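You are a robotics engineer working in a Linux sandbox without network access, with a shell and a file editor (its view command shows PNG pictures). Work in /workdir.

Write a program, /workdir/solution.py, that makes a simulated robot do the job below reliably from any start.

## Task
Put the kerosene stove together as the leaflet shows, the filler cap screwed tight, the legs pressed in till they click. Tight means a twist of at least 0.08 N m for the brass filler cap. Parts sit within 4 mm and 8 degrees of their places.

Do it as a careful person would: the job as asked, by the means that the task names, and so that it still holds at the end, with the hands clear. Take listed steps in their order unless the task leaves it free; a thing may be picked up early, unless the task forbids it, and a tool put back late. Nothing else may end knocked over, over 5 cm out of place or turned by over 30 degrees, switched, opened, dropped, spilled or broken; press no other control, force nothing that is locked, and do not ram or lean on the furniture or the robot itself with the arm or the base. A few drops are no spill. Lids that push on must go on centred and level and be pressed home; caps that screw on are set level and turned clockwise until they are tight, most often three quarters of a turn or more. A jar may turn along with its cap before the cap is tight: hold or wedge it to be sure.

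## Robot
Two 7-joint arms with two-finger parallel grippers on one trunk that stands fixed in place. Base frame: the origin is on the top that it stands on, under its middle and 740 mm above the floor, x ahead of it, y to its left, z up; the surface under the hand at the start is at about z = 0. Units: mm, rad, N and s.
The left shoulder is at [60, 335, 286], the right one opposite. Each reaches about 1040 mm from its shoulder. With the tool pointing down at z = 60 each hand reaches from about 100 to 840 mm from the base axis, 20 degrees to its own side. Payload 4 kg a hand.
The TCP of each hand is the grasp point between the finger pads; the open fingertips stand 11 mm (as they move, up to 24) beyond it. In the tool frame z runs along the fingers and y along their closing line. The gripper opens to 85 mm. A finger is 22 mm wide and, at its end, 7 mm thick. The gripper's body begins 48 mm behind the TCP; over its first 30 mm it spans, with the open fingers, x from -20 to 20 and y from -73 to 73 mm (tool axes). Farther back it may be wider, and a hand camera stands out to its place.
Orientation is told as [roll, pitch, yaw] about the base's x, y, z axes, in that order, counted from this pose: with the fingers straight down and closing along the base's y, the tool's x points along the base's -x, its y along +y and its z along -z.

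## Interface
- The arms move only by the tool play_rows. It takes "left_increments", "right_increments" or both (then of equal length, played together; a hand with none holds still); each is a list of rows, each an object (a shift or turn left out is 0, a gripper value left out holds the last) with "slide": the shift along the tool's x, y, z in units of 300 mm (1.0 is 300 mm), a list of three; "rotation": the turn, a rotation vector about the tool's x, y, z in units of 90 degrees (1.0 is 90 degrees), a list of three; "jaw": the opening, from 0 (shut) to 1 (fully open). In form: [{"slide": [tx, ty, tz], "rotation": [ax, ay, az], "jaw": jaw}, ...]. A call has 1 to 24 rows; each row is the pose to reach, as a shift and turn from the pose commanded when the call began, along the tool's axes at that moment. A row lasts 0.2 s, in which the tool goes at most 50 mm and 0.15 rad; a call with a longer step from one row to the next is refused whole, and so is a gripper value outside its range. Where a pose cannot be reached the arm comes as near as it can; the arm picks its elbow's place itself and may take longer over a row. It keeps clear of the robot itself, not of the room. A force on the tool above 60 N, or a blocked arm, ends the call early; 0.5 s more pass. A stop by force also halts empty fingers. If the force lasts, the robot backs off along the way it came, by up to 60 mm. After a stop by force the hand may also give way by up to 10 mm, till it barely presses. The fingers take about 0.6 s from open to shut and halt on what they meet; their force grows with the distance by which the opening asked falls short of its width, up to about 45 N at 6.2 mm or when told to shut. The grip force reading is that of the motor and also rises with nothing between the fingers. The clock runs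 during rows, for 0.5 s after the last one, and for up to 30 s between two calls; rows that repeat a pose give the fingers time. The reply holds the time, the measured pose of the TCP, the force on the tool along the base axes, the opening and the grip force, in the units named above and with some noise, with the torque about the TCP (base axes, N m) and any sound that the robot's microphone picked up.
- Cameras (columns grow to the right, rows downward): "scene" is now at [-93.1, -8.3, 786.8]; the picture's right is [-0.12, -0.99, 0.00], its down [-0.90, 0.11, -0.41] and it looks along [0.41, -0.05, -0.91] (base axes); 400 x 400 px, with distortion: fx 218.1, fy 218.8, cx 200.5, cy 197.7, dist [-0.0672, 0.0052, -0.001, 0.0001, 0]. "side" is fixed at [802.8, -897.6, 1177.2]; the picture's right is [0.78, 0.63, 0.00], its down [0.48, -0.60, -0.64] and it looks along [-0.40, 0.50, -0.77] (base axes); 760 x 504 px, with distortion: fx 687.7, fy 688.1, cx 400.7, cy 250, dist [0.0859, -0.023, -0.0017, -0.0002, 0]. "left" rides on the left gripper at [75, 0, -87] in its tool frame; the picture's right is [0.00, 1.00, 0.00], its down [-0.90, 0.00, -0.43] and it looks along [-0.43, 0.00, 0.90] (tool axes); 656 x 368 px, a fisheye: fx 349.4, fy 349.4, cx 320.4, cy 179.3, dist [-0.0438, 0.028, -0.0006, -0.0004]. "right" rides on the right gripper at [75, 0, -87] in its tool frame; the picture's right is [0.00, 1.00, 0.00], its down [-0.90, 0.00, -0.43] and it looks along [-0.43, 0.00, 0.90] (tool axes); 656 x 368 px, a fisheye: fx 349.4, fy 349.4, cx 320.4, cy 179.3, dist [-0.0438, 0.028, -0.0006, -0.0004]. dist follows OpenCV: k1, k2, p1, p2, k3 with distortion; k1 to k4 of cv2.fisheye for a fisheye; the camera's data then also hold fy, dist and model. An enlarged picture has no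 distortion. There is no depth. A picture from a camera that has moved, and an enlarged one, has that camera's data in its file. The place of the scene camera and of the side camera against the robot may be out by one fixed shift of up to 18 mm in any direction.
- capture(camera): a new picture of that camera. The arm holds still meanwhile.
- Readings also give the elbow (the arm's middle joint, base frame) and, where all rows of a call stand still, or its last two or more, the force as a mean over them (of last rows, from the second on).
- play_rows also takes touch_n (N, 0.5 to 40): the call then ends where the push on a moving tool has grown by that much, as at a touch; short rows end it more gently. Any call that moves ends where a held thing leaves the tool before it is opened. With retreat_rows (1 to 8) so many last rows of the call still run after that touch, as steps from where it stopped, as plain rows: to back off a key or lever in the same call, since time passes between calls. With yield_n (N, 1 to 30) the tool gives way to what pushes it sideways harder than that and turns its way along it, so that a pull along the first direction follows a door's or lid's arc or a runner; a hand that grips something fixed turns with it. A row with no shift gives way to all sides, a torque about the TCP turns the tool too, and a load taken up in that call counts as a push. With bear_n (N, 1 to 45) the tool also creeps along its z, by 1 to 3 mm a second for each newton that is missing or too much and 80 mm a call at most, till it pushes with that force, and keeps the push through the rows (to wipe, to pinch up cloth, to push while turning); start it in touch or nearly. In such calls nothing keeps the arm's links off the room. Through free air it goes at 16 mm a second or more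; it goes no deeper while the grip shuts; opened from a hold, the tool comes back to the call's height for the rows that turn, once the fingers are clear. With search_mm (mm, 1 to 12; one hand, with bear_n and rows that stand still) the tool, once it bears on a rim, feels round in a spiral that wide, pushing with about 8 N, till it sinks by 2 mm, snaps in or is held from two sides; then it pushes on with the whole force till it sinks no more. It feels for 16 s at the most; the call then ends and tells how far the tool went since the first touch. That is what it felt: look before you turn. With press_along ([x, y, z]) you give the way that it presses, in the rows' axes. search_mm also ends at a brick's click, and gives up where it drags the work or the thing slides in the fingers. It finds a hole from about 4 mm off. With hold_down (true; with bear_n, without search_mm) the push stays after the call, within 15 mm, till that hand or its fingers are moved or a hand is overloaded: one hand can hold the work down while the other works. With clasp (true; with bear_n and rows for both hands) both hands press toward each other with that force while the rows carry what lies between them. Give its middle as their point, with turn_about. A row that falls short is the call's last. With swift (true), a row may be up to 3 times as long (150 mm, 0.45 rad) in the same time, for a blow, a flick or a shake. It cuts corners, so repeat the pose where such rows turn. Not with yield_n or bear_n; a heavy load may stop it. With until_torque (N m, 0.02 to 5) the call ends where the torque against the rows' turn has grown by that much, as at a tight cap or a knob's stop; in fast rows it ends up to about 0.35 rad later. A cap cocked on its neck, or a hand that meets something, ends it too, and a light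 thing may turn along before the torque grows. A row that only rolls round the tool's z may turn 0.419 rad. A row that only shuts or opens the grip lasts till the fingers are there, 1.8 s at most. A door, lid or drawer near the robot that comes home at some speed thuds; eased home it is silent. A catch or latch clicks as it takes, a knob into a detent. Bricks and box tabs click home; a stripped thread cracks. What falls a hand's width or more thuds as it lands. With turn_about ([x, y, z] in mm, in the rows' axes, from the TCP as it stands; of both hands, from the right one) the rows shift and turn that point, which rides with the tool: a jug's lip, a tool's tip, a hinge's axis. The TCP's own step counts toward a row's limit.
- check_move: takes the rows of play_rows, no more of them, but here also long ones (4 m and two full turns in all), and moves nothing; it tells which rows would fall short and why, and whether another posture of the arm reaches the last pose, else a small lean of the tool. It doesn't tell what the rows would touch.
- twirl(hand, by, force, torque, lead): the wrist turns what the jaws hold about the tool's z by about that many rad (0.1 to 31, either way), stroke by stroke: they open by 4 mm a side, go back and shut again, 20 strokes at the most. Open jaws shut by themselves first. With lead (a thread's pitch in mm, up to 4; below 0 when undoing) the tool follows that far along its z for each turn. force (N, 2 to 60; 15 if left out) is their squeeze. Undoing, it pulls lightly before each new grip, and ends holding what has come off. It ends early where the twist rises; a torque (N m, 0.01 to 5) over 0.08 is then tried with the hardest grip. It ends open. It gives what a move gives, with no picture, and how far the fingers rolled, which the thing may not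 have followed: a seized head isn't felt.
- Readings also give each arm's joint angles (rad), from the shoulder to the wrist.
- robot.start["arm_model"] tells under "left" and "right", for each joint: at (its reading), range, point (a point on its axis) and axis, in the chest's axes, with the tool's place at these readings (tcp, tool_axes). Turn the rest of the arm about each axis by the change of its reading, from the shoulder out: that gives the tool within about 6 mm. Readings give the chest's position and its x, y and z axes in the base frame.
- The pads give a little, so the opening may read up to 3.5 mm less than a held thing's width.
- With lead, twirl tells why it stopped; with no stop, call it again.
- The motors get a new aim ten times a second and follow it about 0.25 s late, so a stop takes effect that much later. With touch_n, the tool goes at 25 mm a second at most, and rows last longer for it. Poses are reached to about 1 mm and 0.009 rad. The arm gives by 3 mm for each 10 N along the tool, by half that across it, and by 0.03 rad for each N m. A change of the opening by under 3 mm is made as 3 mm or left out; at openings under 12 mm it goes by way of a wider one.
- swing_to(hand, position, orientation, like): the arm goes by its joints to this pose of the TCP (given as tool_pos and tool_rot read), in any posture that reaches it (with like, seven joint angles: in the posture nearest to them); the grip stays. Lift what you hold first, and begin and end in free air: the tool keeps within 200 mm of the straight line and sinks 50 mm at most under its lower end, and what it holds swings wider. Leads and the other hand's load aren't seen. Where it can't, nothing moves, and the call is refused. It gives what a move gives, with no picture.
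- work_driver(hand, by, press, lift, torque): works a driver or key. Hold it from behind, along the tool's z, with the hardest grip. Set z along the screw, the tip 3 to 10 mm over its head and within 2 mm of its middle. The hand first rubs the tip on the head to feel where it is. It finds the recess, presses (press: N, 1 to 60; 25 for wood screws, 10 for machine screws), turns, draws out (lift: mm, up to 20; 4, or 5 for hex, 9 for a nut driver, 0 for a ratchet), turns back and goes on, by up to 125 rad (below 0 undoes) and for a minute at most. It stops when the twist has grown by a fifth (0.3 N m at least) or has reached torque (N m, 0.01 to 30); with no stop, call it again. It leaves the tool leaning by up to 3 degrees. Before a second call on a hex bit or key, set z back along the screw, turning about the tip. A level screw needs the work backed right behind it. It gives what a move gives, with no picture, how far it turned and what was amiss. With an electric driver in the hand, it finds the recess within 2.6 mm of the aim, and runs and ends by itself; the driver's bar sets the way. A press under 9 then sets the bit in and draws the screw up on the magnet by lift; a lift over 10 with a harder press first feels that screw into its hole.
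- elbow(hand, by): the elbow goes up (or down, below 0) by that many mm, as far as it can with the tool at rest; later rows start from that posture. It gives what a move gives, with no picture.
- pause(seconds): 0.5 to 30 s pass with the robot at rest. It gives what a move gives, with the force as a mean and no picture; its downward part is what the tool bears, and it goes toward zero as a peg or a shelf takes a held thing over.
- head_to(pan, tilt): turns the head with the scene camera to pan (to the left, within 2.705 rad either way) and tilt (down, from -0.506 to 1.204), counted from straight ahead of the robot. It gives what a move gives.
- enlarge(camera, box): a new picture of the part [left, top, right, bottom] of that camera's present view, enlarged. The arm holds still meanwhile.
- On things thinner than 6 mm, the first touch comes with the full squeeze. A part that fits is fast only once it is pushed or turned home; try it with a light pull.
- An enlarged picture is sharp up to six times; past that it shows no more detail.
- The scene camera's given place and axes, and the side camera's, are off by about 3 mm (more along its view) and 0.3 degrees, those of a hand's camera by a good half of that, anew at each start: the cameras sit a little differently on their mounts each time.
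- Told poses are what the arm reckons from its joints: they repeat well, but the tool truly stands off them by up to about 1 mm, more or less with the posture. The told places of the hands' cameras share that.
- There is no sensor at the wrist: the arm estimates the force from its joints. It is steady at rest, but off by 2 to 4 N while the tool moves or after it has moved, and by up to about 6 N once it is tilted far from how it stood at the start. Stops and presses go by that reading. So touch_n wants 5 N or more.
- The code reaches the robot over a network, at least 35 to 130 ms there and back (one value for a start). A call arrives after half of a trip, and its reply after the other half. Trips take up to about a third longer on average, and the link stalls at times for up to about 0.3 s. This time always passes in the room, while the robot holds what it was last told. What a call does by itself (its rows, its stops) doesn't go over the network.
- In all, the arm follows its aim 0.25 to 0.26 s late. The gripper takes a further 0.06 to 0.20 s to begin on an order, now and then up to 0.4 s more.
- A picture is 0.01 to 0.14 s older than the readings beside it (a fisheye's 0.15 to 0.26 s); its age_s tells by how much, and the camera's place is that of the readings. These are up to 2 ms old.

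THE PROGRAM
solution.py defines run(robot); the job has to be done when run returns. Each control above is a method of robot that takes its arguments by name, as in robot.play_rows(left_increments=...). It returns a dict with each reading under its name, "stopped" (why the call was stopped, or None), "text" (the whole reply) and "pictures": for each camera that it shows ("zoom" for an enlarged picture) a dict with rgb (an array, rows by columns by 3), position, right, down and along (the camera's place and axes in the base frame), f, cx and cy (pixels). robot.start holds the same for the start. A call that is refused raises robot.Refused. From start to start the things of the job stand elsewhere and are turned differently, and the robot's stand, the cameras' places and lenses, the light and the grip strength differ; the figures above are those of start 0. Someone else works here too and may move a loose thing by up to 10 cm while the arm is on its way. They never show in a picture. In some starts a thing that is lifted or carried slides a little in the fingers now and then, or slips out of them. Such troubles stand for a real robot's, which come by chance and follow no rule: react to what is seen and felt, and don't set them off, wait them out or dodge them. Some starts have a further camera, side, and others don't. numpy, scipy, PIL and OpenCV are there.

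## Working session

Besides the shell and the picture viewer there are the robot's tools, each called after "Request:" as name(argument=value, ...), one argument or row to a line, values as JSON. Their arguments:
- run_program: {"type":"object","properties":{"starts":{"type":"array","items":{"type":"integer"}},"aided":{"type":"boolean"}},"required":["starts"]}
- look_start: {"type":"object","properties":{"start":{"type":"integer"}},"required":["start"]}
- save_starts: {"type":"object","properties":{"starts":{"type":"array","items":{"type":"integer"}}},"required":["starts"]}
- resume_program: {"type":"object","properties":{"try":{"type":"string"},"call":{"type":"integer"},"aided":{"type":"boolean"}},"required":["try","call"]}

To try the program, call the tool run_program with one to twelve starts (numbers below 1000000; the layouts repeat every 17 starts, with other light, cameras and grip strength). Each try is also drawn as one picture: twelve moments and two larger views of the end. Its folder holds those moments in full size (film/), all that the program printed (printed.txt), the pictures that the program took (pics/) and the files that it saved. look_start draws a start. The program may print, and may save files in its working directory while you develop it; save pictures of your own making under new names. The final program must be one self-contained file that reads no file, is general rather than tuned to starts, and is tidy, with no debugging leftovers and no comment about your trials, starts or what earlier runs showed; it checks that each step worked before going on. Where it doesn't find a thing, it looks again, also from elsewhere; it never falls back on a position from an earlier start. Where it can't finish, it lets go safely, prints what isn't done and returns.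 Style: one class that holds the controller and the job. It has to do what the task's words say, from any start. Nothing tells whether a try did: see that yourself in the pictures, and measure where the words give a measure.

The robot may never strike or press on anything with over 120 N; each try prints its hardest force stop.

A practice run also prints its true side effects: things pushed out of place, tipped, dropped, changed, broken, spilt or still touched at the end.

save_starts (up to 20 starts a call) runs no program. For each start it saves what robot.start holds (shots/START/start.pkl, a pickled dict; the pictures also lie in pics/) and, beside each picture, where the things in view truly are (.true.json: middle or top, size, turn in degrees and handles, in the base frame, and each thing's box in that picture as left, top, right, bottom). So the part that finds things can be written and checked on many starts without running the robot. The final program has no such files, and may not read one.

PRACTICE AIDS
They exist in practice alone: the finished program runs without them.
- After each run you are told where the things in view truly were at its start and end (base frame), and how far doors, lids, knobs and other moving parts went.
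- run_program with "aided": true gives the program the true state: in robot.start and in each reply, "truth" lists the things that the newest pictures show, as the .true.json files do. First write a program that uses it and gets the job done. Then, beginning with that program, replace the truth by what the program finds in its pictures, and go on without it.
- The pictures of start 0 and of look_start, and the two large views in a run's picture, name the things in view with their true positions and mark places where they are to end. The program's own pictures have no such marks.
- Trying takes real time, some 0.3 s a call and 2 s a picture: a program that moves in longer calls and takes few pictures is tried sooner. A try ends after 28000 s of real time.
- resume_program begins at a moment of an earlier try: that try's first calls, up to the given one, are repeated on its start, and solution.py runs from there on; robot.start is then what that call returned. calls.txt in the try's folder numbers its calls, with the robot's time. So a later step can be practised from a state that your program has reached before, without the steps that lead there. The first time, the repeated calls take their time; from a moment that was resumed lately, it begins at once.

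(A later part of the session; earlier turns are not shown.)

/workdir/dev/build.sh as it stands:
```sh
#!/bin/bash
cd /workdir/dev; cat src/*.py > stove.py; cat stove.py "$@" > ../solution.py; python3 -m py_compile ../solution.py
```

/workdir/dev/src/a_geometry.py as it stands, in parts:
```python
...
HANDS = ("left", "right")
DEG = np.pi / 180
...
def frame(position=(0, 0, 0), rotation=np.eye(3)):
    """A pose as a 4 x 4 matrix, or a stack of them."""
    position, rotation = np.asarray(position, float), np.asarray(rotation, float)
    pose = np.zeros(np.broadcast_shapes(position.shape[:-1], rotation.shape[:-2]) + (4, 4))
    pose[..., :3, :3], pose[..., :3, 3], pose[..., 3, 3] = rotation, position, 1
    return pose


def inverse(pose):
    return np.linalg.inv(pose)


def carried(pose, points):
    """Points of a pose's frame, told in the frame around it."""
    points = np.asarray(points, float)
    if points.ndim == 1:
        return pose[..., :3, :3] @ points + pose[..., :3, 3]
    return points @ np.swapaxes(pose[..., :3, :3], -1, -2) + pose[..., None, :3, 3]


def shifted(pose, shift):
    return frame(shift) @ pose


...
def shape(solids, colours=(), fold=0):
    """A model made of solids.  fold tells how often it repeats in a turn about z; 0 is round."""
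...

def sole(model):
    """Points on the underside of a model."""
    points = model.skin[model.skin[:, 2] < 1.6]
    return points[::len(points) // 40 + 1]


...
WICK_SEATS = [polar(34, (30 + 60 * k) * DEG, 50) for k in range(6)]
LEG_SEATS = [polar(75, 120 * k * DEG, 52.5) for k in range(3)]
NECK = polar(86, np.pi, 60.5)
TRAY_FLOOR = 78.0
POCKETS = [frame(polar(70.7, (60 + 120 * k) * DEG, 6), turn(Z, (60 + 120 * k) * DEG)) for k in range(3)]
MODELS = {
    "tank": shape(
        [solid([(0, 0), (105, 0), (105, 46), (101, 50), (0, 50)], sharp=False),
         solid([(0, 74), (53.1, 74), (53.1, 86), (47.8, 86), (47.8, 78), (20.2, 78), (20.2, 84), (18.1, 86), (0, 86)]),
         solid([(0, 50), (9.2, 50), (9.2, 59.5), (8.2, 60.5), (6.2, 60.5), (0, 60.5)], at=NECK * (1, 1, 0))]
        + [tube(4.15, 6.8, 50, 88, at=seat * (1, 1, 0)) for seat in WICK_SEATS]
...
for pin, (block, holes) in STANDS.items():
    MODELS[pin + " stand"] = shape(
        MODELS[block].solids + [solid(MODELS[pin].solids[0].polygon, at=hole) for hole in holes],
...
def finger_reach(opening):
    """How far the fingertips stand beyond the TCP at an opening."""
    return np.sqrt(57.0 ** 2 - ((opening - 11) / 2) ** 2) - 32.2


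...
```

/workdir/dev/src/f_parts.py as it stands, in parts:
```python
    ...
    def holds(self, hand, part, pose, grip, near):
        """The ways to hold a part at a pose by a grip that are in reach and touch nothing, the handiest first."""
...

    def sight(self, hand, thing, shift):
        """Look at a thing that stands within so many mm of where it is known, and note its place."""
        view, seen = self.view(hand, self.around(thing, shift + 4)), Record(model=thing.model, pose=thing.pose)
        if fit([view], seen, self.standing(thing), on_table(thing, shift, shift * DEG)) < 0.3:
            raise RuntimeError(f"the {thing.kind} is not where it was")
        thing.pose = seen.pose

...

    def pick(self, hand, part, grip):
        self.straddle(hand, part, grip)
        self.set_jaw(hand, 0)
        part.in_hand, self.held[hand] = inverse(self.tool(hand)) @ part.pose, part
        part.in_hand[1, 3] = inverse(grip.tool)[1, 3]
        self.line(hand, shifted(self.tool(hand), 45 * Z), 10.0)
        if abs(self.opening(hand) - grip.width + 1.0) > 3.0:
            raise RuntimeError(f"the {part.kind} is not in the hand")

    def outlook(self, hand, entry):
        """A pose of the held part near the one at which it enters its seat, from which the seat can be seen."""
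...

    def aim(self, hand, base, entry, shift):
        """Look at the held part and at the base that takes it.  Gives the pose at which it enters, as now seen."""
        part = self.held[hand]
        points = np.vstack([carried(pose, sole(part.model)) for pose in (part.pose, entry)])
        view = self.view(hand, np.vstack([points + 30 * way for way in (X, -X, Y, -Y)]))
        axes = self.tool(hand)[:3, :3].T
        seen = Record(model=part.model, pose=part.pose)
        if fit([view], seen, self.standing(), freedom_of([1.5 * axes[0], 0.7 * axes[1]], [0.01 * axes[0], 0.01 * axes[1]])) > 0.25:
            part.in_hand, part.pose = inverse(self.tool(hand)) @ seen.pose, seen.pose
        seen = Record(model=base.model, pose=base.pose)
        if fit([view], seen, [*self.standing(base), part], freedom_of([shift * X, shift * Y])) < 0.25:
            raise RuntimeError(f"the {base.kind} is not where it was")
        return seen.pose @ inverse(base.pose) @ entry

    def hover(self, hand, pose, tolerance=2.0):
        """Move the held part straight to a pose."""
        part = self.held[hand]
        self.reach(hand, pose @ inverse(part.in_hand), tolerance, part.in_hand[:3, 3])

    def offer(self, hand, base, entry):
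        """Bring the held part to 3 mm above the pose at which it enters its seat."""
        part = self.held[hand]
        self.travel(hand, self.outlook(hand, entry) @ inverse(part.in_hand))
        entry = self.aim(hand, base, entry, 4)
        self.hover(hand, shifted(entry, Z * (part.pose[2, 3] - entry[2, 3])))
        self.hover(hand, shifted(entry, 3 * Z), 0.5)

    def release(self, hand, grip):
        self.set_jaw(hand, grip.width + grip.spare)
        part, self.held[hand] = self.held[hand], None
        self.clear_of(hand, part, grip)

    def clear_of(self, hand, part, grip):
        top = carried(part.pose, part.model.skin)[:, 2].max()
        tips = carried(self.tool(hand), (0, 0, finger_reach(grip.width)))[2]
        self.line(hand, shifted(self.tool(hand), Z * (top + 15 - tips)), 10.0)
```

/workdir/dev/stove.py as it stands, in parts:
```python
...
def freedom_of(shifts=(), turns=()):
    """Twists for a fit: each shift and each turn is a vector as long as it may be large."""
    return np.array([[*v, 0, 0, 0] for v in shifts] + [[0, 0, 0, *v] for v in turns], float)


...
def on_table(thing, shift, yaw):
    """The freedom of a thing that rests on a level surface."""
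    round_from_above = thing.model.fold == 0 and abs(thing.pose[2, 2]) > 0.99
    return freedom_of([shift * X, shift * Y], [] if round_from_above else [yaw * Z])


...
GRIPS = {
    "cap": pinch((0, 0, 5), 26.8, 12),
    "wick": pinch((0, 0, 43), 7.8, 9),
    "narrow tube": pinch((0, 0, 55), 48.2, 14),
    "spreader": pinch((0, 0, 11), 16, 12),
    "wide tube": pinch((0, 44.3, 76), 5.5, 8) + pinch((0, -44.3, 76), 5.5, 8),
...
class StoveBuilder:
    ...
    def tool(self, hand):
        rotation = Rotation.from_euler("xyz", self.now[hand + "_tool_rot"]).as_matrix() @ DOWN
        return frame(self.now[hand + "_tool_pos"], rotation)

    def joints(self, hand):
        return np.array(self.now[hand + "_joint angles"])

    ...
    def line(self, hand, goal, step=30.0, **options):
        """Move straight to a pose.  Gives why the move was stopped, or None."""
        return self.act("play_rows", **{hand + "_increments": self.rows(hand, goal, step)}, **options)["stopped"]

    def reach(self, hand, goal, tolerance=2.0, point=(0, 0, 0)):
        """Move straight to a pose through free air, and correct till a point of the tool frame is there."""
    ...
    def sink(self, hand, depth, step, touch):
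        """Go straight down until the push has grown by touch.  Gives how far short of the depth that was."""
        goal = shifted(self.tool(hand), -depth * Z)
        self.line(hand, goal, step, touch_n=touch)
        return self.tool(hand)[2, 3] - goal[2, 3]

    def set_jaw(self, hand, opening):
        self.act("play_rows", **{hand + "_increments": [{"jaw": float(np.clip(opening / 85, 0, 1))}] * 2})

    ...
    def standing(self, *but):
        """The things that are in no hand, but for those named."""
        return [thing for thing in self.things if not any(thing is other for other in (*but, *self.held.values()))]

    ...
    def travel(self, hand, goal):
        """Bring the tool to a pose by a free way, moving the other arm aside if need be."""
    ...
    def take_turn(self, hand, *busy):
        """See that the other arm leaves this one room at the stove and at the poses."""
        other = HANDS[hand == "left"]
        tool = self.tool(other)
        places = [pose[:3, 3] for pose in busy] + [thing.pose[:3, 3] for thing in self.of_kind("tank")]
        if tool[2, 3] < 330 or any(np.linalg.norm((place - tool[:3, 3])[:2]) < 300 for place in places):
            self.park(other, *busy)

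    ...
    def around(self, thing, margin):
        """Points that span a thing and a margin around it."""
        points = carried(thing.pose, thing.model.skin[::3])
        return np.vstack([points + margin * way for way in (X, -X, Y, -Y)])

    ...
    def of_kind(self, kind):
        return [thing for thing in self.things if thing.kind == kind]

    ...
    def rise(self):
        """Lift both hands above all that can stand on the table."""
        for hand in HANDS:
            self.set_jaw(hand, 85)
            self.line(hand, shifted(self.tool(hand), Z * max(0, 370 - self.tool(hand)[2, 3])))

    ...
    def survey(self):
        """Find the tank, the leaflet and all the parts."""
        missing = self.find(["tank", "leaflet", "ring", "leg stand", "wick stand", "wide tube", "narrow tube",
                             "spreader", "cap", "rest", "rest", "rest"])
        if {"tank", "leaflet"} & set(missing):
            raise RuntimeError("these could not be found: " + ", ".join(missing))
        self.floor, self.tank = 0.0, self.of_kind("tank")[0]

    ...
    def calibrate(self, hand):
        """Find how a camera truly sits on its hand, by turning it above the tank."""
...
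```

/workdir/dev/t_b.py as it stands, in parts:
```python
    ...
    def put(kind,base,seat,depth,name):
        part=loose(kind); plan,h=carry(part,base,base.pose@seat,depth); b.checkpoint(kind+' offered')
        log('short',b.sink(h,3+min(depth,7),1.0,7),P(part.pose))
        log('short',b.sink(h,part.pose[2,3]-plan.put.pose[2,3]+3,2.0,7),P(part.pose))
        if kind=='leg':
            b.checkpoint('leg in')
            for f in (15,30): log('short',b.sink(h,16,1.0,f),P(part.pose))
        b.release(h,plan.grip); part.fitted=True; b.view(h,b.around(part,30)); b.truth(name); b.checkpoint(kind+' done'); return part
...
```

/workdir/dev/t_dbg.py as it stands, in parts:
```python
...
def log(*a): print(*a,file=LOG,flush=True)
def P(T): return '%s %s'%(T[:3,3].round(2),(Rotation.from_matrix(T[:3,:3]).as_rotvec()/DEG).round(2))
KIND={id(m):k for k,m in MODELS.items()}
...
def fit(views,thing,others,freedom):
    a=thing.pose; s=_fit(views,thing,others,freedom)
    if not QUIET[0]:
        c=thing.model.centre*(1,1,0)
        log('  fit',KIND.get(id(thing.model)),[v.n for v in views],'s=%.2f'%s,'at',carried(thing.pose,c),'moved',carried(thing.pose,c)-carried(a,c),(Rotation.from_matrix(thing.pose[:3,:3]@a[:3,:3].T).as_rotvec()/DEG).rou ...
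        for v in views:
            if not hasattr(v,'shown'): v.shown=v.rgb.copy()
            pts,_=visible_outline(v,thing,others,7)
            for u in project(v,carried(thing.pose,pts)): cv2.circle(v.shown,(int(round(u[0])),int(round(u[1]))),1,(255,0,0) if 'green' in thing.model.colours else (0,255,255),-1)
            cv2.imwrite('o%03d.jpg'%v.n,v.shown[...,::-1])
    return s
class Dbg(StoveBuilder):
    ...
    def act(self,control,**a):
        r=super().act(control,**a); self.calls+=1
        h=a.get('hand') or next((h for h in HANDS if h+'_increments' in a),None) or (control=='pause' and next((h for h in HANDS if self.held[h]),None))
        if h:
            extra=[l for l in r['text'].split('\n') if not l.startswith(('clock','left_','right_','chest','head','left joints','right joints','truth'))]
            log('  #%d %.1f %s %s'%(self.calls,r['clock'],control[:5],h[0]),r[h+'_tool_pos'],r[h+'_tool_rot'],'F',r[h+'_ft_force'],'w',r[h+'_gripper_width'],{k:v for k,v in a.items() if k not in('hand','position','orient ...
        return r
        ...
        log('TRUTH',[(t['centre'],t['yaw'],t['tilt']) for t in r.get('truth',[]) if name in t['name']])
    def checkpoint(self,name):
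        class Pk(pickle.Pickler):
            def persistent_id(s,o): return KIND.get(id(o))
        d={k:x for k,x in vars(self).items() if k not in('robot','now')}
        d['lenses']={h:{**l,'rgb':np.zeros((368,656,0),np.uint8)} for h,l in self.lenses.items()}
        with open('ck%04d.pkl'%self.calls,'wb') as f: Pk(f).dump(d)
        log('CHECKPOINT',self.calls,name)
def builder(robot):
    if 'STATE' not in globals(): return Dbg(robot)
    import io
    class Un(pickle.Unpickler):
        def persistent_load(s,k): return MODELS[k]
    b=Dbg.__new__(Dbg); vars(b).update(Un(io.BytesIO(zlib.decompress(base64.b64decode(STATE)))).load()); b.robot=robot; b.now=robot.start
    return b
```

View /workdir/pics/m.png

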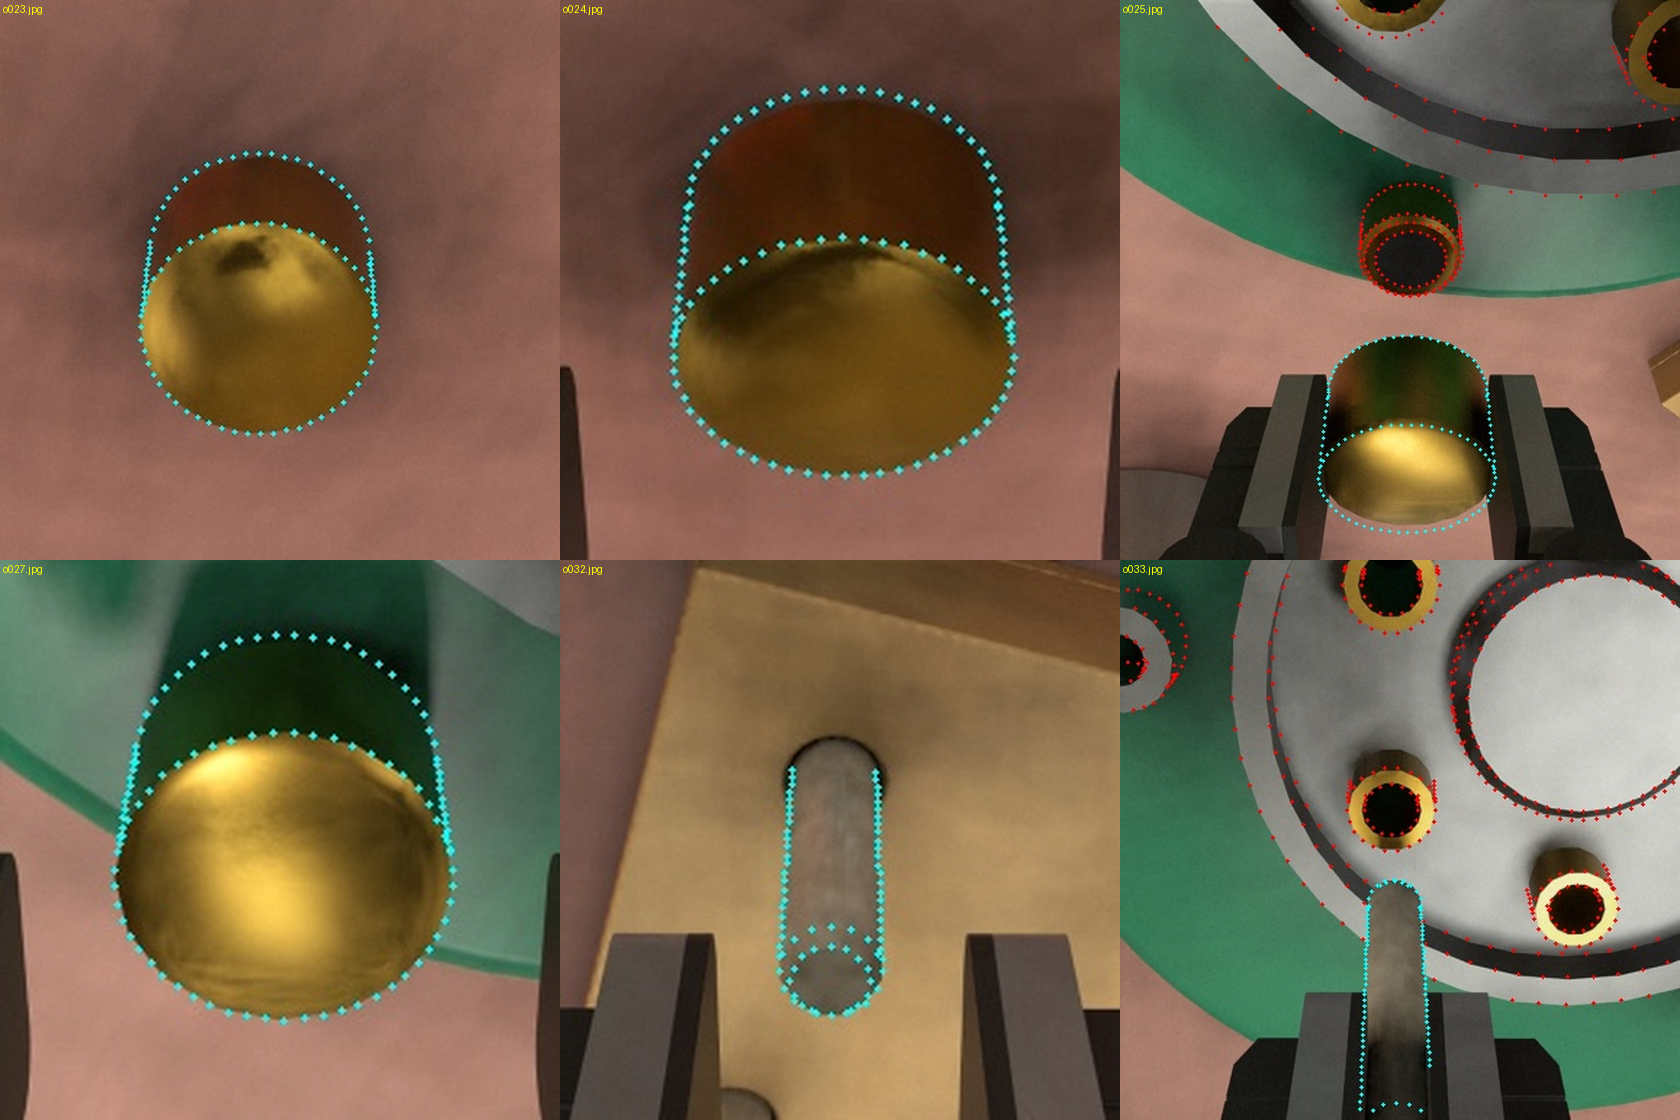

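```bash
cd /workdir/dev; python3 - <<'E'
p='src/a_geometry.py'; s=open(p).read()
s=s.replace('''def sole(model):''','''def joined(members, colours=(), fold=1):
    """One model for several, each given with its pose."""
    solids = [Record(**{**vars(part), "pose": pose @ part.pose, "back": inverse(pose @ part.pose),
                        "corners": carried(pose, part.corners)})
              for model, pose in members for part in model.solids]
    return shape(solids, colours, fold)


def sole(model):''')
a=s.index('    MODELS[pin + " stand"] = shape('); b=s.index('MAST = ')
s=s[:a]+'''    MODELS[pin + " stand"] = joined([(MODELS[block], frame())] + [(MODELS[pin], frame(hole)) for hole in holes],
                                    MODELS[block].colours + MODELS[pin].colours, fold=2)

'''+s[b:]
open(p,'w').write(s)

p='src/f_parts.py'; s=open(p).read()
a=s.index('    def sight('); b=s.index('    def pick(')
s=s[:a]+'''    def sight(self, hand, thing, shift, earlier=()):
        """Look at a thing that stands within so many mm of where it is known, and note its place."""
        views = [*earlier, self.view(hand, self.around(thing, shift + 4))]
        seen = Record(model=thing.model, pose=thing.pose)
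        freedom = np.vstack([on_table(thing, shift, shift * DEG), freedom_of([(2.5 if earlier else 0.5) * Z])])
        if fit(views, seen, self.standing(thing), freedom) < 0.3:
            raise RuntimeError(f"the {thing.kind} is not where it was")
        thing.pose = seen.pose
        return views

    def straddle(self, hand, part, grip):
        """Bring the open fingers round a part."""
        top = carried(part.pose, part.model.skin)[:, 2].max()
        clear = top - carried(part.pose @ grip.tool, (0, 0, finger_reach(grip.width)))[2]
        self.set_jaw(hand, grip.width + grip.spare)
        self.travel(hand, shifted(part.pose @ grip.tool, Z * (clear + max(70, 120 - top))))
        views = self.sight(hand, part, 10)
        self.reach(hand, shifted(part.pose @ grip.tool, Z * (clear + 8)), 1.5)
        self.sight(hand, part, 2.5, views)
        self.reach(hand, shifted(part.pose @ grip.tool, Z * (clear + 8)), 0.7)
        if self.sink(hand, self.tool(hand)[2, 3] - (part.pose @ grip.tool)[2, 3], 4.0, 9) > 2:
            raise RuntimeError(f"the fingers ran into something at the {part.kind}")

'''+s[b:]
a=s.index('    def aim('); b=s.index('    def hover(')
s=s[:a]+'''    def aim(self, hand, bases, entry):
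        """Look at the held part and at the things that take it.  Gives the pose at which it enters, as now seen."""
        part = self.held[hand]
        points = np.vstack([carried(pose, sole(part.model)) for pose in (part.pose, entry)])
        view = self.view(hand, np.vstack([points + 35 * way for way in (X, -X, Y, -Y)]))
        x, y, z = self.tool(hand)[:3, :3].T
        seen = Record(model=part.model, pose=part.pose)
        if fit([view], seen, self.standing(), freedom_of([1.5 * x, 0.7 * y, 1.5 * z], [0.01 * x, 0.015 * y])) > 0.25:
            part.in_hand, part.pose = inverse(self.tool(hand)) @ seen.pose, seen.pose
        seen = Record(model=joined([(base.model, base.pose) for base in bases]), pose=frame())
        if fit([view], seen, [*self.standing(*bases), part], freedom_of([4 * X, 4 * Y, 1.5 * Z], [0.01 * Z])) < 0.25:
            raise RuntimeError(f"the {bases[0].kind} is not where it was")
        return seen.pose @ entry

'''+s[b:]
a=s.index('    def offer('); b=s.index('    def release(')
s=s[:a]+'''    def insert(self, hand, bases, seat, depth):
        """Lower the held part into a seat that it enters so many mm higher."""
        part, first = self.held[hand], min(depth, 8)
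        for _ in range(3):
            self.travel(hand, self.outlook(hand, shifted(seat, depth * Z)) @ inverse(part.in_hand))
            entry = self.aim(hand, bases, shifted(seat, depth * Z))
            self.hover(hand, shifted(entry, Z * (part.pose[2, 3] - entry[2, 3])))
            self.hover(hand, shifted(entry, 3 * Z), 0.5)
            self.sink(hand, 3 + first + (2 if first == depth else 0), 1.0, 7)
            if entry[2, 3] - part.pose[2, 3] < first / 2:
                self.feel(hand)
            if entry[2, 3] - part.pose[2, 3] > first / 2:
                left = part.pose[2, 3] - entry[2, 3] + depth
                if left > 1.5:
                    self.sink(hand, left + 1, 2.5, 7)
                return
            self.line(hand, shifted(self.tool(hand), 10 * Z))
        raise RuntimeError(f"the {part.kind} does not go in")

    def feel(self, hand):
        """Search for the seat with the held part, which bears on its rim."""
        down = (-Z @ self.tool(hand)[:3, :3]).tolist()
        self.act("play_rows", **{hand + "_increments": [{}] * 3}, bear_n=9, search_mm=3.5, press_along=down)

'''+s[b:]
s+='''
    # ------------------------------------------------------------ the steps

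    def fetch(self, kind, seat):
        """Pick up a part of a kind for a seat."""
        loose = [thing for thing in self.of_kind(kind) if not thing.fitted]
        for part in sorted(loose, key=lambda thing: np.linalg.norm(thing.pose[:3, 3] - seat[:3, 3])):
            plan = self.plan(part, seat)
            if plan:
                part.pose = plan.take.pose
                self.take_turn(plan.hand, plan.take.tool, plan.put.tool)
                self.pick(plan.hand, part, plan.grip)
                return part, plan
        raise RuntimeError(f"no {kind} can be reached")

    def install(self, kind, bases, seat, depth):
        part, plan = self.fetch(kind, seat)
        self.insert(plan.hand, bases, plan.put.pose, depth)
        if kind == "leg":
            self.press(plan.hand)
        self.release(plan.hand, plan.grip)
        part.fitted = True
        self.confirm(plan.hand, part)
        return part

    def confirm(self, hand, part):
        view, seen = self.view(hand, self.around(part, 10)), Record(model=part.model, pose=part.pose)
        fit([view], seen, self.standing(part), freedom_of([2 * X, 2 * Y, 2 * Z], [0.03 * X, 0.03 * Y]))

    def press(self, hand):
        for force in (20, 40):
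            self.sink(hand, 16, 1.0, force)
            if "click" in self.now["text"]:
                return

    def tighten(self, cap):
        grip = GRIPS["cap"][0]
        _, hand, hold = min((hold.cost, hand, hold) for hand in HANDS
                            for hold in self.holds(hand, cap, cap.pose, grip, self.joints(hand))[:1])
        cap.pose = hold.pose
        self.take_turn(hand, hold.tool)
        self.straddle(hand, cap, grip)
        self.act("twirl", hand=hand, by=16.0, force=20, torque=0.14, lead=3.0)
        cap.pose = self.tool(hand) @ inverse(grip.tool)
        self.clear_of(hand, cap, grip)

    def assemble(self):
        tank = self.tank
        self.tighten(self.install("cap", [tank], tank.pose @ frame(NECK - 4.5 * Z), 4.5))
        for seat in WICK_SEATS:
            self.install("wick", [tank], tank.pose @ frame(seat), 38)
        narrow = self.install("narrow tube", [tank], tank.pose @ frame(TRAY_FLOOR * Z), 8)
        self.install("spreader", [narrow], narrow.pose @ frame(74 * Z), 6)
        self.install("wide tube", [tank], tank.pose @ frame(TRAY_FLOOR * Z), 8)
        legs = [self.install("leg", [tank], tank.pose @ frame(seat), 10) for seat in LEG_SEATS]
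        ring = self.install("ring", legs, tank.pose @ frame(176.5 * Z), 12)
        for pocket in POCKETS:
            self.install("rest", [ring], ring.pose @ pocket, 9)
'''
open(p,'w').write(s)
p='t_dbg.py'; s=open(p).read()
s=s.replace("    def checkpoint(self,name):","""    def confirm(self,hand,part):
        log('RELEASED',part.kind,P(part.pose)); super().confirm(hand,part)
        r=self.robot.capture(camera=hand); self.calls+=1
        ts=sorted(r.get('truth',[]),key=lambda t:np.linalg.norm(np.array(t['centre'])-carried(part.pose,part.model.centre)))
        log('TRUTH',[(t['name'],t['centre'],t['yaw'],t['tilt']) for t in ts[:1]],'mine',carried(part.pose,part.model.centre))
        self.checkpoint(part.kind+' done')
    def plan(self,part,seat):
        t=time.process_time(); p=super().plan(part,seat)
        log('PLAN',part.kind,part.pose[:3,3],p and (p.hand,round(p.cost,1),round(p.grip.lean/DEG)),'%.1fs'%(time.process_time()-t)); return p
    def checkpoint(self,name):""")
s=s.replace("c=thing.model.centre*(1,1,0)","c=thing.model.centre*(1,1,0) if id(thing.model) in KIND else thing.model.centre")
open(p,'w').write(s)
E
cat > t_a.py <<'E'
def run(robot):
    b=builder(robot)
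    try:
        b.rise(); b.survey()
        log('FOUND',[(t.kind,t.pose[:3,3].round().tolist()) for t in b.things])
        for h in HANDS: b.calibrate(h)
        b.checkpoint('calibrated')
        b.assemble()
    except Exception: log(traceback.format_exc())
    log('END cpu',time.process_time())
E
./build.sh t_dbg.py t_a.py
```

```text
(no output)
```

Request:
run_program(
  starts=[0,2,4,7],
  aided=true,
)

```text
start 0: the program ran to its end; ended at 594 s after 366 calls; force stops 0; side effects: ker leg is still touched; picture: runs/016_start0/film.png
truly, at the start (base frame, mm): stiff wick middle [148.0, 173.0, 33.0], turned -91.0 degrees; stiff wick middle [188.0, 172.0, 33.0], turned -91.0 degrees; stiff wick middle [188.0, 132.0, 33.0], turned -91.0 degrees; stiff wick middle [187.0, 92.0, 33.0], turned -91.0 degrees; narrow flame tube middle [399.0, 149.0, 40.0], turned -95.0 degrees; brass flame spreader middle [428.0, 350.0, 13.0], turned 141.0 degrees; wide flame tube middle [505.0, 225.0, 44.0], turned 105.0 degrees; stove top ring middle [374.0, -316.0, 8.0], turned -90.0 degrees; iron pot rest middle [271.0, -462.0, 15.0], turned -62.0 degrees; iron pot rest middle [159.0, -487.0, 15.0], turned 105.0 degrees; iron pot rest middle [250.0, -524.0, 15.0], turned -170.0 degrees; brass filler cap middle [275.0, 365.0, 9.0], turned -80.0 degrees; stove leg middle [148.0, -157.0, 74.0], turned -117.0 degrees; stove leg middle [128.0, -197.0, 74.0], turned -117.0 degrees; stove leg middle [107.0, -238.0, 74.0], turned -117.0 degrees; leaflet middle [618.0, -320.0, 133.0], turned -87.0 degrees
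truly, at the end (base frame, mm): stiff wick middle [322.0, -59.0, 79.0], turned -120.0 degrees; stiff wick middle [292.0, -76.0, 79.0], turned -120.0 degrees; stiff wick middle [293.0, -7.0, 79.0], turned -106.0 degrees; narrow flame tube middle [294.0, -42.0, 119.0], turned -95.0 degrees; brass flame spreader middle [295.0, -42.0, 165.0], turned 81.0 degrees; wide flame tube middle [294.0, -41.0, 123.0], turned 59.0 degrees; stove top ring middle [374.0, -316.0, 8.0], turned -90.0 degrees; iron pot rest middle [271.0, -462.0, 15.0], turned -62.0 degrees; iron pot rest middle [159.0, -487.0, 15.0], turned 105.0 degrees; iron pot rest middle [250.0, -524.0, 15.0], turned -170.0 degrees; brass filler cap middle [207.0, -41.0, 59.0], turned -17.0 degrees; stove leg middle [368.0, -42.0, 120.0], turned 179.0 degrees; stove leg middle [128.0, -197.0, 74.0], turned -118.0 degrees; stove leg middle [108.0, -237.0, 74.0], turned -116.0 degrees; leg stand middle [128.0, -196.0, 9.0], turned -116.0 degrees; stove tank middle [293.0, -42.0, 45.0], turned -90.0 degrees

start 2: the program ran to its end; ended at 862 s after 512 calls; force stops 0; side effects: none; picture: runs/016_start2/film.png
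truly, at the start (base frame, mm): stiff wick middle [320.0, 251.0, 33.0], turned -83.0 degrees; stiff wick middle [360.0, 256.0, 33.0], turned -83.0 degrees; stiff wick middle [325.0, 211.0, 33.0], turned -83.0 degrees; stiff wick middle [365.0, 216.0, 33.0], turned -83.0 degrees; stiff wick middle [330.0, 172.0, 33.0], turned -83.0 degrees; stiff wick middle [370.0, 177.0, 33.0], turned -83.0 degrees; narrow flame tube middle [266.0, 348.0, 40.0], turned -166.0 degrees; brass flame spreader middle [175.0, 388.0, 13.0], turned 143.0 degrees; wide flame tube middle [458.0, 368.0, 44.0], turned 161.0 degrees; stove top ring middle [377.0, -207.0, 8.0], turned -90.0 degrees; iron pot rest middle [224.0, -316.0, 15.0], turned -159.0 degrees; iron pot rest middle [149.0, -265.0, 15.0], turned -101.0 degrees; iron pot rest middle [158.0, -401.0, 15.0], turned 33.0 degrees; brass filler cap middle [127.0, 139.0, 9.0], turned 156.0 degrees; stove leg middle [134.0, -128.0, 74.0], turned -113.0 degrees; stove leg middle [116.0, -169.0, 74.0], turned -113.0 degrees
truly, at the end (base frame, mm): stiff wick middle [291.0, -5.0, 79.0], turned -90.0 degrees; stiff wick middle [322.0, 12.0, 79.0], turned -90.0 degrees; stiff wick middle [262.0, 46.0, 79.0], turned -90.0 degrees; stiff wick middle [262.0, 12.0, 79.0], turned -94.0 degrees; stiff wick middle [322.0, 46.0, 79.0], turned -89.0 degrees; stiff wick middle [292.0, 63.0, 79.0], turned -76.0 degrees; narrow flame tube middle [291.0, 29.0, 119.0], turned -16.0 degrees; brass flame spreader middle [290.0, 30.0, 165.0], turned -174.0 degrees; wide flame tube middle [293.0, 29.0, 123.0], turned 99.0 degrees; stove top ring middle [292.0, 29.0, 184.0], turned -89.0 degrees; iron pot rest middle [329.0, 38.0, 168.0], turned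 -90.0 degrees; iron pot rest middle [231.0, 28.0, 197.0], turned -179.0 degrees; iron pot rest middle [321.0, 82.0, 197.0], turned 61.0 degrees; brass filler cap middle [206.0, 29.0, 59.0], turned 88.0 degrees; stove leg middle [367.0, 28.0, 120.0], turned -135.0 degrees; stove leg middle [254.0, 94.0, 120.0], turned 75.0 degrees

start 4: the program ran to its end; ended at 353 s after 145 calls; force stops 0; side effects: ker wick is still touched; picture: runs/016_start4/film.png
truly, at the start (base frame, mm): stiff wick middle [219.0, 353.0, 33.0], turned -76.0 degrees; stiff wick middle [257.0, 363.0, 33.0], turned -76.0 degrees; stiff wick middle [228.0, 314.0, 33.0], turned -76.0 degrees; stiff wick middle [267.0, 324.0, 33.0], turned -76.0 degrees; stiff wick middle [238.0, 276.0, 33.0], turned -76.0 degrees; stiff wick middle [277.0, 285.0, 33.0], turned -76.0 degrees; narrow flame tube middle [325.0, 407.0, 40.0], turned 103.0 degrees; brass flame spreader middle [462.0, 555.0, 13.0], turned 23.0 degrees; wide flame tube middle [460.0, 395.0, 44.0], turned 53.0 degrees; stove top ring middle [377.0, -136.0, 8.0], turned -90.0 degrees; iron pot rest middle [135.0, -15.0, 15.0], turned -173.0 degrees; iron pot rest middle [54.0, -217.0, 15.0], turned 32.0 degrees; iron pot rest middle [165.0, -246.0, 15.0], turned 132.0 degrees; brass filler cap middle [239.0, 463.0, 9.0], turned -159.0 degrees; stove leg middle [252.0, -95.0, 74.0], turned -103.0 degrees; stove leg middle [242.0, -139.0, 74.0], turned -103.0 degrees
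truly, at the end (base frame, mm): stiff wick middle [218.0, 353.0, 33.0], turned -77.0 degrees; stiff wick middle [257.0, 363.0, 33.0], turned -77.0 degrees; stiff wick middle [227.0, 314.0, 33.0], turned -77.0 degrees; stiff wick middle [266.0, 324.0, 33.0], turned -77.0 degrees; stiff wick middle [237.0, 275.0, 33.0], turned -77.0 degrees; stiff wick middle [317.0, 106.0, 128.0], turned -89.0 degrees; narrow flame tube middle [325.0, 407.0, 40.0], turned 103.0 degrees; brass flame spreader middle [462.0, 555.0, 13.0], turned 23.0 degrees; wide flame tube middle [460.0, 395.0, 44.0], turned 53.0 degrees; stove top ring middle [377.0, -136.0, 8.0], turned -90.0 degrees; iron pot rest middle [135.0, -15.0, 15.0], turned -173.0 degrees; iron pot rest middle [54.0, -217.0, 15.0], turned 32.0 degrees; iron pot rest middle [165.0, -246.0, 15.0], turned 132.0 degrees; brass filler cap middle [220.0, 106.0, 59.0], turned 132.0 degrees; stove leg middle [252.0, -95.0, 74.0], turned -103.0 degrees; stove leg middle [242.0, -139.0, 74.0], turned -103.0 degrees

start 7: the program ran to its end; ended at 283 s after 116 calls; force stops 0; side effects: ker wick is still touched; picture: runs/016_start7/film.png
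truly, at the start (base frame, mm): stiff wick middle [352.0, 198.0, 33.0], turned -92.0 degrees; stiff wick middle [392.0, 197.0, 33.0], turned -92.0 degrees; stiff wick middle [351.0, 158.0, 33.0], turned -92.0 degrees; stiff wick middle [391.0, 157.0, 33.0], turned -92.0 degrees; stiff wick middle [349.0, 118.0, 33.0], turned -92.0 degrees; stiff wick middle [389.0, 117.0, 33.0], turned -92.0 degrees; narrow flame tube middle [524.0, 45.0, 40.0], turned 115.0 degrees; brass flame spreader middle [212.0, 415.0, 13.0], turned 4.0 degrees; wide flame tube middle [524.0, 216.0, 44.0], turned 144.0 degrees; stove top ring middle [377.0, -278.0, 8.0], turned -90.0 degrees; iron pot rest middle [130.0, -139.0, 15.0], turned 108.0 degrees; iron pot rest middle [306.0, -504.0, 15.0], turned 9.0 degrees; iron pot rest middle [225.0, -414.0, 15.0], turned 156.0 degrees; brass filler cap middle [93.0, 85.0, 9.0], turned -23.0 degrees; stove leg middle [161.0, -229.0, 74.0], turned -57.0 degrees; stove leg middle [186.0, -266.0, 74.0], turned -57.0 degrees
truly, at the end (base frame, mm): stiff wick middle [352.0, 198.0, 33.0], turned -92.0 degrees; stiff wick middle [392.0, 197.0, 33.0], turned -92.0 degrees; stiff wick middle [351.0, 158.0, 33.0], turned -92.0 degrees; stiff wick middle [391.0, 157.0, 33.0], turned -92.0 degrees; stiff wick middle [312.0, -29.0, 128.0], turned -90.0 degrees; stiff wick middle [389.0, 117.0, 33.0], turned -92.0 degrees; narrow flame tube middle [524.0, 45.0, 40.0], turned 115.0 degrees; brass flame spreader middle [212.0, 415.0, 13.0], turned 4.0 degrees; wide flame tube middle [524.0, 216.0, 44.0], turned 144.0 degrees; stove top ring middle [377.0, -278.0, 8.0], turned -90.0 degrees; iron pot rest middle [130.0, -139.0, 15.0], turned 108.0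 degrees; iron pot rest middle [306.0, -504.0, 15.0], turned 9.0 degrees; iron pot rest middle [225.0, -414.0, 15.0], turned 156.0 degrees; brass filler cap middle [224.0, -31.0, 60.0], turned -13.0 degrees; stove leg middle [161.0, -229.0, 74.0], turned -57.0 degrees; stove leg middle [186.0, -266.0, 74.0], turned -57.0 degrees
```

```bash
cd /workdir/runs; cat > /workdir/dev/brief.sh <<'E'
#!/bin/bash
# brief.sh run : events only
for d in /workdir/runs/$1*; do echo "=== $d"; grep -E '^(PLAN|TRUTH|END|Runtime|.*Error)|twirl|left the|click|search_mm|thud|crack|sound|blocked|overload' $d/log.txt | sed 's/; the commanded pose now.*got//; s/ F \[[^]]*\]//' | cut -c1-${2:-300}; cat $d/printed.txt | tail -5; done
E
chmod +x /workdir/dev/brief.sh; /workdir/dev/brief.sh 016
```

```text
=== /workdir/runs/016_start0
PLAN cap [273.22 367.18   0.  ] ('right', np.float64(3.7), 15) 0.6s
TRUTH [('brass filler cap', [206.0, -42.0, 65.0], -19.0, 0)] mine [204.39 -43.21  64.4 ]
  #94 222.4 twirl r [206.1, -40.6, 80.1] [0.0, -0.016, 1.587] w 40.0 {'by': 16.0, 'force': 20, 'torque': 0.14, 'lead': 3.0}  fingers rolled: 11.903 | strokes: 6 | stopped: the twist at the wrist rose to the torque asked for
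PLAN wick [186.48  94.69   4.  ] ('right', np.float64(10.2), 0) 5.5s
TRUTH [('stiff wick', [323.0, -25.0, 79.0], -120.0, 0)] mine [322.   -25.01  79.54]
PLAN wick [187.22 134.69   4.  ] ('right', np.float64(10.1), 0) 4.7s
TRUTH [('stiff wick', [293.0, -7.0, 79.0], -106.0, 0)] mine [292.45  -8.1   78.19]
PLAN wick [146.48  95.44   4.  ] ('right', np.float64(10.0), 0) 5.3s
TRUTH [('stiff wick', [264.0, -25.0, 79.0], -120.0, 0)] mine [262.44 -24.89  78.61]
PLAN wick [147.23 135.43   4.  ] ('right', np.float64(10.2), 0) 4.3s
TRUTH [('stiff wick', [264.0, -59.0, 79.0], -120.0, 0)] mine [262.08 -58.32  78.09]
PLAN wick [187.96 174.68   4.  ] ('right', np.float64(10.3), 0) 4.4s
TRUTH [('stiff wick', [292.0, -76.0, 79.0], -120.0, 0)] mine [291.26 -75.83  77.97]
PLAN wick [147.97 175.42   4.  ] ('right', np.float64(10.3), 0) 4.7s
TRUTH [('stiff wick', [322.0, -59.0, 79.0], -120.0, 0)] mine [321.45 -58.77  77.35]
PLAN narrow tube [398.74 151.56   0.  ] ('right', np.float64(0.6), 0) 0.6s
TRUTH [('narrow flame tube', [293.0, -41.0, 119.0], -96.0, 0)] mine [292.4  -41.33 115.82]
PLAN spreader [427.96 353.     0.  ] ('left', np.float64(2.8), 0) 0.3s
TRUTH [('brass flame spreader', [293.0, -41.0, 165.0], 81.0, 0)] mine [293.11 -42.02 162.69]
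PLAN wide tube [505.23 226.85   0.  ] ('left', np.float64(4.0), 0) 1.1s
TRUTH [('narrow flame tube', [294.0, -41.0, 119.0], -95.0, 0)] mine [293.53 -41.64 120.49]
PLAN leg [ 145.7  -156.55    6.  ] ('left', np.float64(0.5), 0) 0.4s
TRUTH [('stove leg', [368.0, -42.0, 120.0], 179.0, 0)] mine [367.66 -42.39 118.42]
PLAN leg [ 125.6  -196.81    6.  ] ('left', np.float64(1.0), 0) 0.3s
    raise RuntimeError(f"the {part.kind} is not in the hand")
RuntimeError: the leg is not in the hand
END cpu 85.784036959
=== /workdir/runs/016_start2
PLAN cap [124.16 140.1    0.  ] ('right', np.float64(1.0), 0) 0.4s
TRUTH [('brass filler cap', [206.0, 28.0, 65.0], 141.0, 0)] mine [204.91  29.77  63.64]
  #79 194.8 twirl r [205.1, 28.3, 78.7] [0.004, 0.012, 3.007] w 39.6 {'by': 16.0, 'force': 20, 'torque': 0.14, 'lead': 3.0}  fingers rolled: 13.107 | strokes: 7 | stopped: the twist at the wrist rose to the torque asked for
PLAN wick [327.67 173.45   4.  ] ('right', np.float64(10.2), 0) 5.5s
  #101 234.0 play_ r [319.0, 45.5, 117.0] [-0.012, 0.007, 2.882] w 7.9 {'bear_n': 9, 'search_mm': 3.5, 'press_along': [0.001999998666666933, -0.003999981333365866, 0.9999900000273331]}  the right tool went since the first touch: [-2.4, -2.6, -39.1] | stopped in row 3 (right hand): it sank and bears 
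TRUTH [('stiff wick', [322.0, 46.0, 79.0], -89.0, 0)] mine [318.23  45.69  77.52]
PLAN wick [367.36 178.43   4.  ] ('right', np.float64(10.1), 0) 5.4s
TRUTH [('stiff wick', [292.0, 63.0, 79.0], -75.0, 0)] mine [290.48  63.92  77.29]
PLAN wick [322.69 213.14   4.  ] ('right', np.float64(10.2), 0) 5.1s
TRUTH [('stiff wick', [262.0, 46.0, 79.0], -90.0, 0)] mine [261.92  46.69  78.28]
PLAN wick [362.38 218.12   4.  ] ('right', np.float64(10.4), 0) 5.1s
TRUTH [('stiff wick', [262.0, 11.0, 79.0], -94.0, 0)] mine [261.96  12.65  82.54]
PLAN wick [317.71 252.83   4.  ] ('right', np.float64(10.5), 0) 5.9s
TRUTH [('stiff wick', [292.0, -5.0, 79.0], -90.0, 0)] mine [290.79  -3.43  77.55]
PLAN wick [357.4  257.81   4.  ] ('right', np.float64(10.5), 0) 6.1s
  #232 426.2 play_ r [321.2, 10.6, 117.6] [-0.012, 0.007, 3.141] w 7.9 {'bear_n': 9, 'search_mm': 3.5, 'press_along': [0.0019999986666669333, -0.0059999520001408, 0.9999800000906666]}  the right tool went since the first touch: [0.8, -2.7, -39.1] | stopped in row 3 (right hand): it sank and bears ag
TRUTH [('stiff wick', [322.0, 12.0, 79.0], -90.0, 0)] mine [321.38  10.94  79.21]
PLAN narrow tube [264.1  347.39   0.  ] ('right', np.float64(3.3), 15) 0.5s
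TRUTH [('narrow flame tube', [292.0, 29.0, 119.0], -16.0, 0)] mine [291.03  29.93 117.63]
PLAN spreader [171.28 391.02   0.  ] ('right', np.float64(5.3), 15) 0.5s
TRUTH [('brass flame spreader', [292.0, 29.0, 165.0], -174.0, 0)] mine [291.59  30.65 163.31]
PLAN wide tube [457.02 367.06   0.  ] ('left', np.float64(4.6), 0) 1.8s
TRUTH [('narrow flame tube', [291.0, 29.0, 119.0], -16.0, 0)] mine [291.35  29.48 120.42]
PLAN leg [ 134.25 -125.32    6.  ] ('left', np.float64(0.5), 0) 0.7s
TRUTH [('stove leg', [367.0, 28.0, 120.0], -135.0, 0)] mine [365.43  29.65 119.93]
PLAN leg [ 116.41 -166.63    6.  ] ('left', np.float64(1.1), 0) 0.4s
TRUTH [('stove leg', [254.0, 94.0, 120.0], 75.0, 0)] mine [254.23  92.47 117.24]
PLAN leg [  98.57 -207.94    6.  ] ('left', np.float64(1.0), 0) 0.3s
TRUTH [('stiff wick', [262.0, 12.0, 79.0], -94.0, 0)] mine [253.84 -35.37 116.67]
PLAN ring [ 377.19 -204.      0.  ] ('left', np.float64(0.9), 0) 0.1s
TRUTH [('stove top ring', [292.0, 29.0, 184.0], -89.0, 0)] mine [291.37  29.86 185.72]
PLAN rest [ 147.16 -272.74    0.  ] ('left', np.float64(6.0), 15) 0.1s
TRUTH [('iron pot rest', [232.0, 28.0, 197.0], -179.0, 0)] mine [231.24  29.08 197.17]
PLAN rest [ 234.57 -309.35    0.  ] ('left', np.float64(3.0), 0) 0.0s
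TRUTH [('stove top ring', [292.0, 29.0, 184.0], -89.0, 0)] mine [322.84 -22.09 199.68]
PLAN rest [ 167.25 -393.19    0.  ] ('left', np.float64(6.0), 15) 0.0s
  #507 858.3 play_ l [326.4, 93.3, 219.6] [0.019, -0.279, -2.081] w 8.8 {'bear_n': 9, 'search_mm': 3.5, 'press_along': [0.25997856061618985, -0.006759245521367752, 0.9655907314281325]}  the left tool went since the first touch: [-1.9, 0.6, -8.6] | stopped in row 3 (left hand): it sank and bears agai
TRUTH [('iron pot rest', [321.0, 82.0, 197.0], 61.0, 0)] mine [319.6   82.03 194.66]
END cpu 94.189844966
=== /workdir/runs/016_start4
PLAN cap [235.18 460.76   0.  ] ('left', np.float64(4.4), 15) 0.5s
TRUTH [('brass filler cap', [206.0, 99.0, 65.0], 127.0, 0)] mine [204.9   99.09  64.23]
  #126 324.2 twirl r [208.9, 99.3, 98.9] [0.002, -0.014, -1.541] w 0.0 {'by': 16.0, 'force': 20, 'torque': 0.14, 'lead': 3.0}  fingers rolled: 12.409 | strokes: 5 | stopped: the grip shut on nothing
PLAN wick [274.34 281.96   4.  ] ('right', np.float64(10.3), 0) 4.4s
    raise RuntimeError(f"the {bases[0].kind} is not where it was")
RuntimeError: the tank is not where it was
END cpu 58.648560679
=== /workdir/runs/016_start7
PLAN cap [91.54 86.17  0.  ] ('right', np.float64(3.3), 0) 0.4s
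TRUTH [('brass filler cap', [206.0, -43.0, 65.0], -55.0, 0)] mine [205.63 -43.62  64.04]
  #96 254.7 twirl r [203.9, -44.4, 77.6] [0.009, 0.005, -2.536] w 0.0 {'by': 16.0, 'force': 20, 'torque': 0.14, 'lead': 3.0}  fingers rolled: 11.694 | strokes: 5 | stopped: the grip shut on nothing
  #97 255.5 play_ r [204.1, -44.5, 95.1] [0.009, 0.007, -2.536] w 0.0   stopped in row 2 (right hand): the held thing left the tool; the commanded pose is now the measured one
PLAN wick [346.34 116.99   4.  ] ('right', np.float64(10.2), 0) 5.5s
    raise RuntimeError(f"the {bases[0].kind} is not where it was")
RuntimeError: the tank is not where it was
END cpu 47.894174766
```

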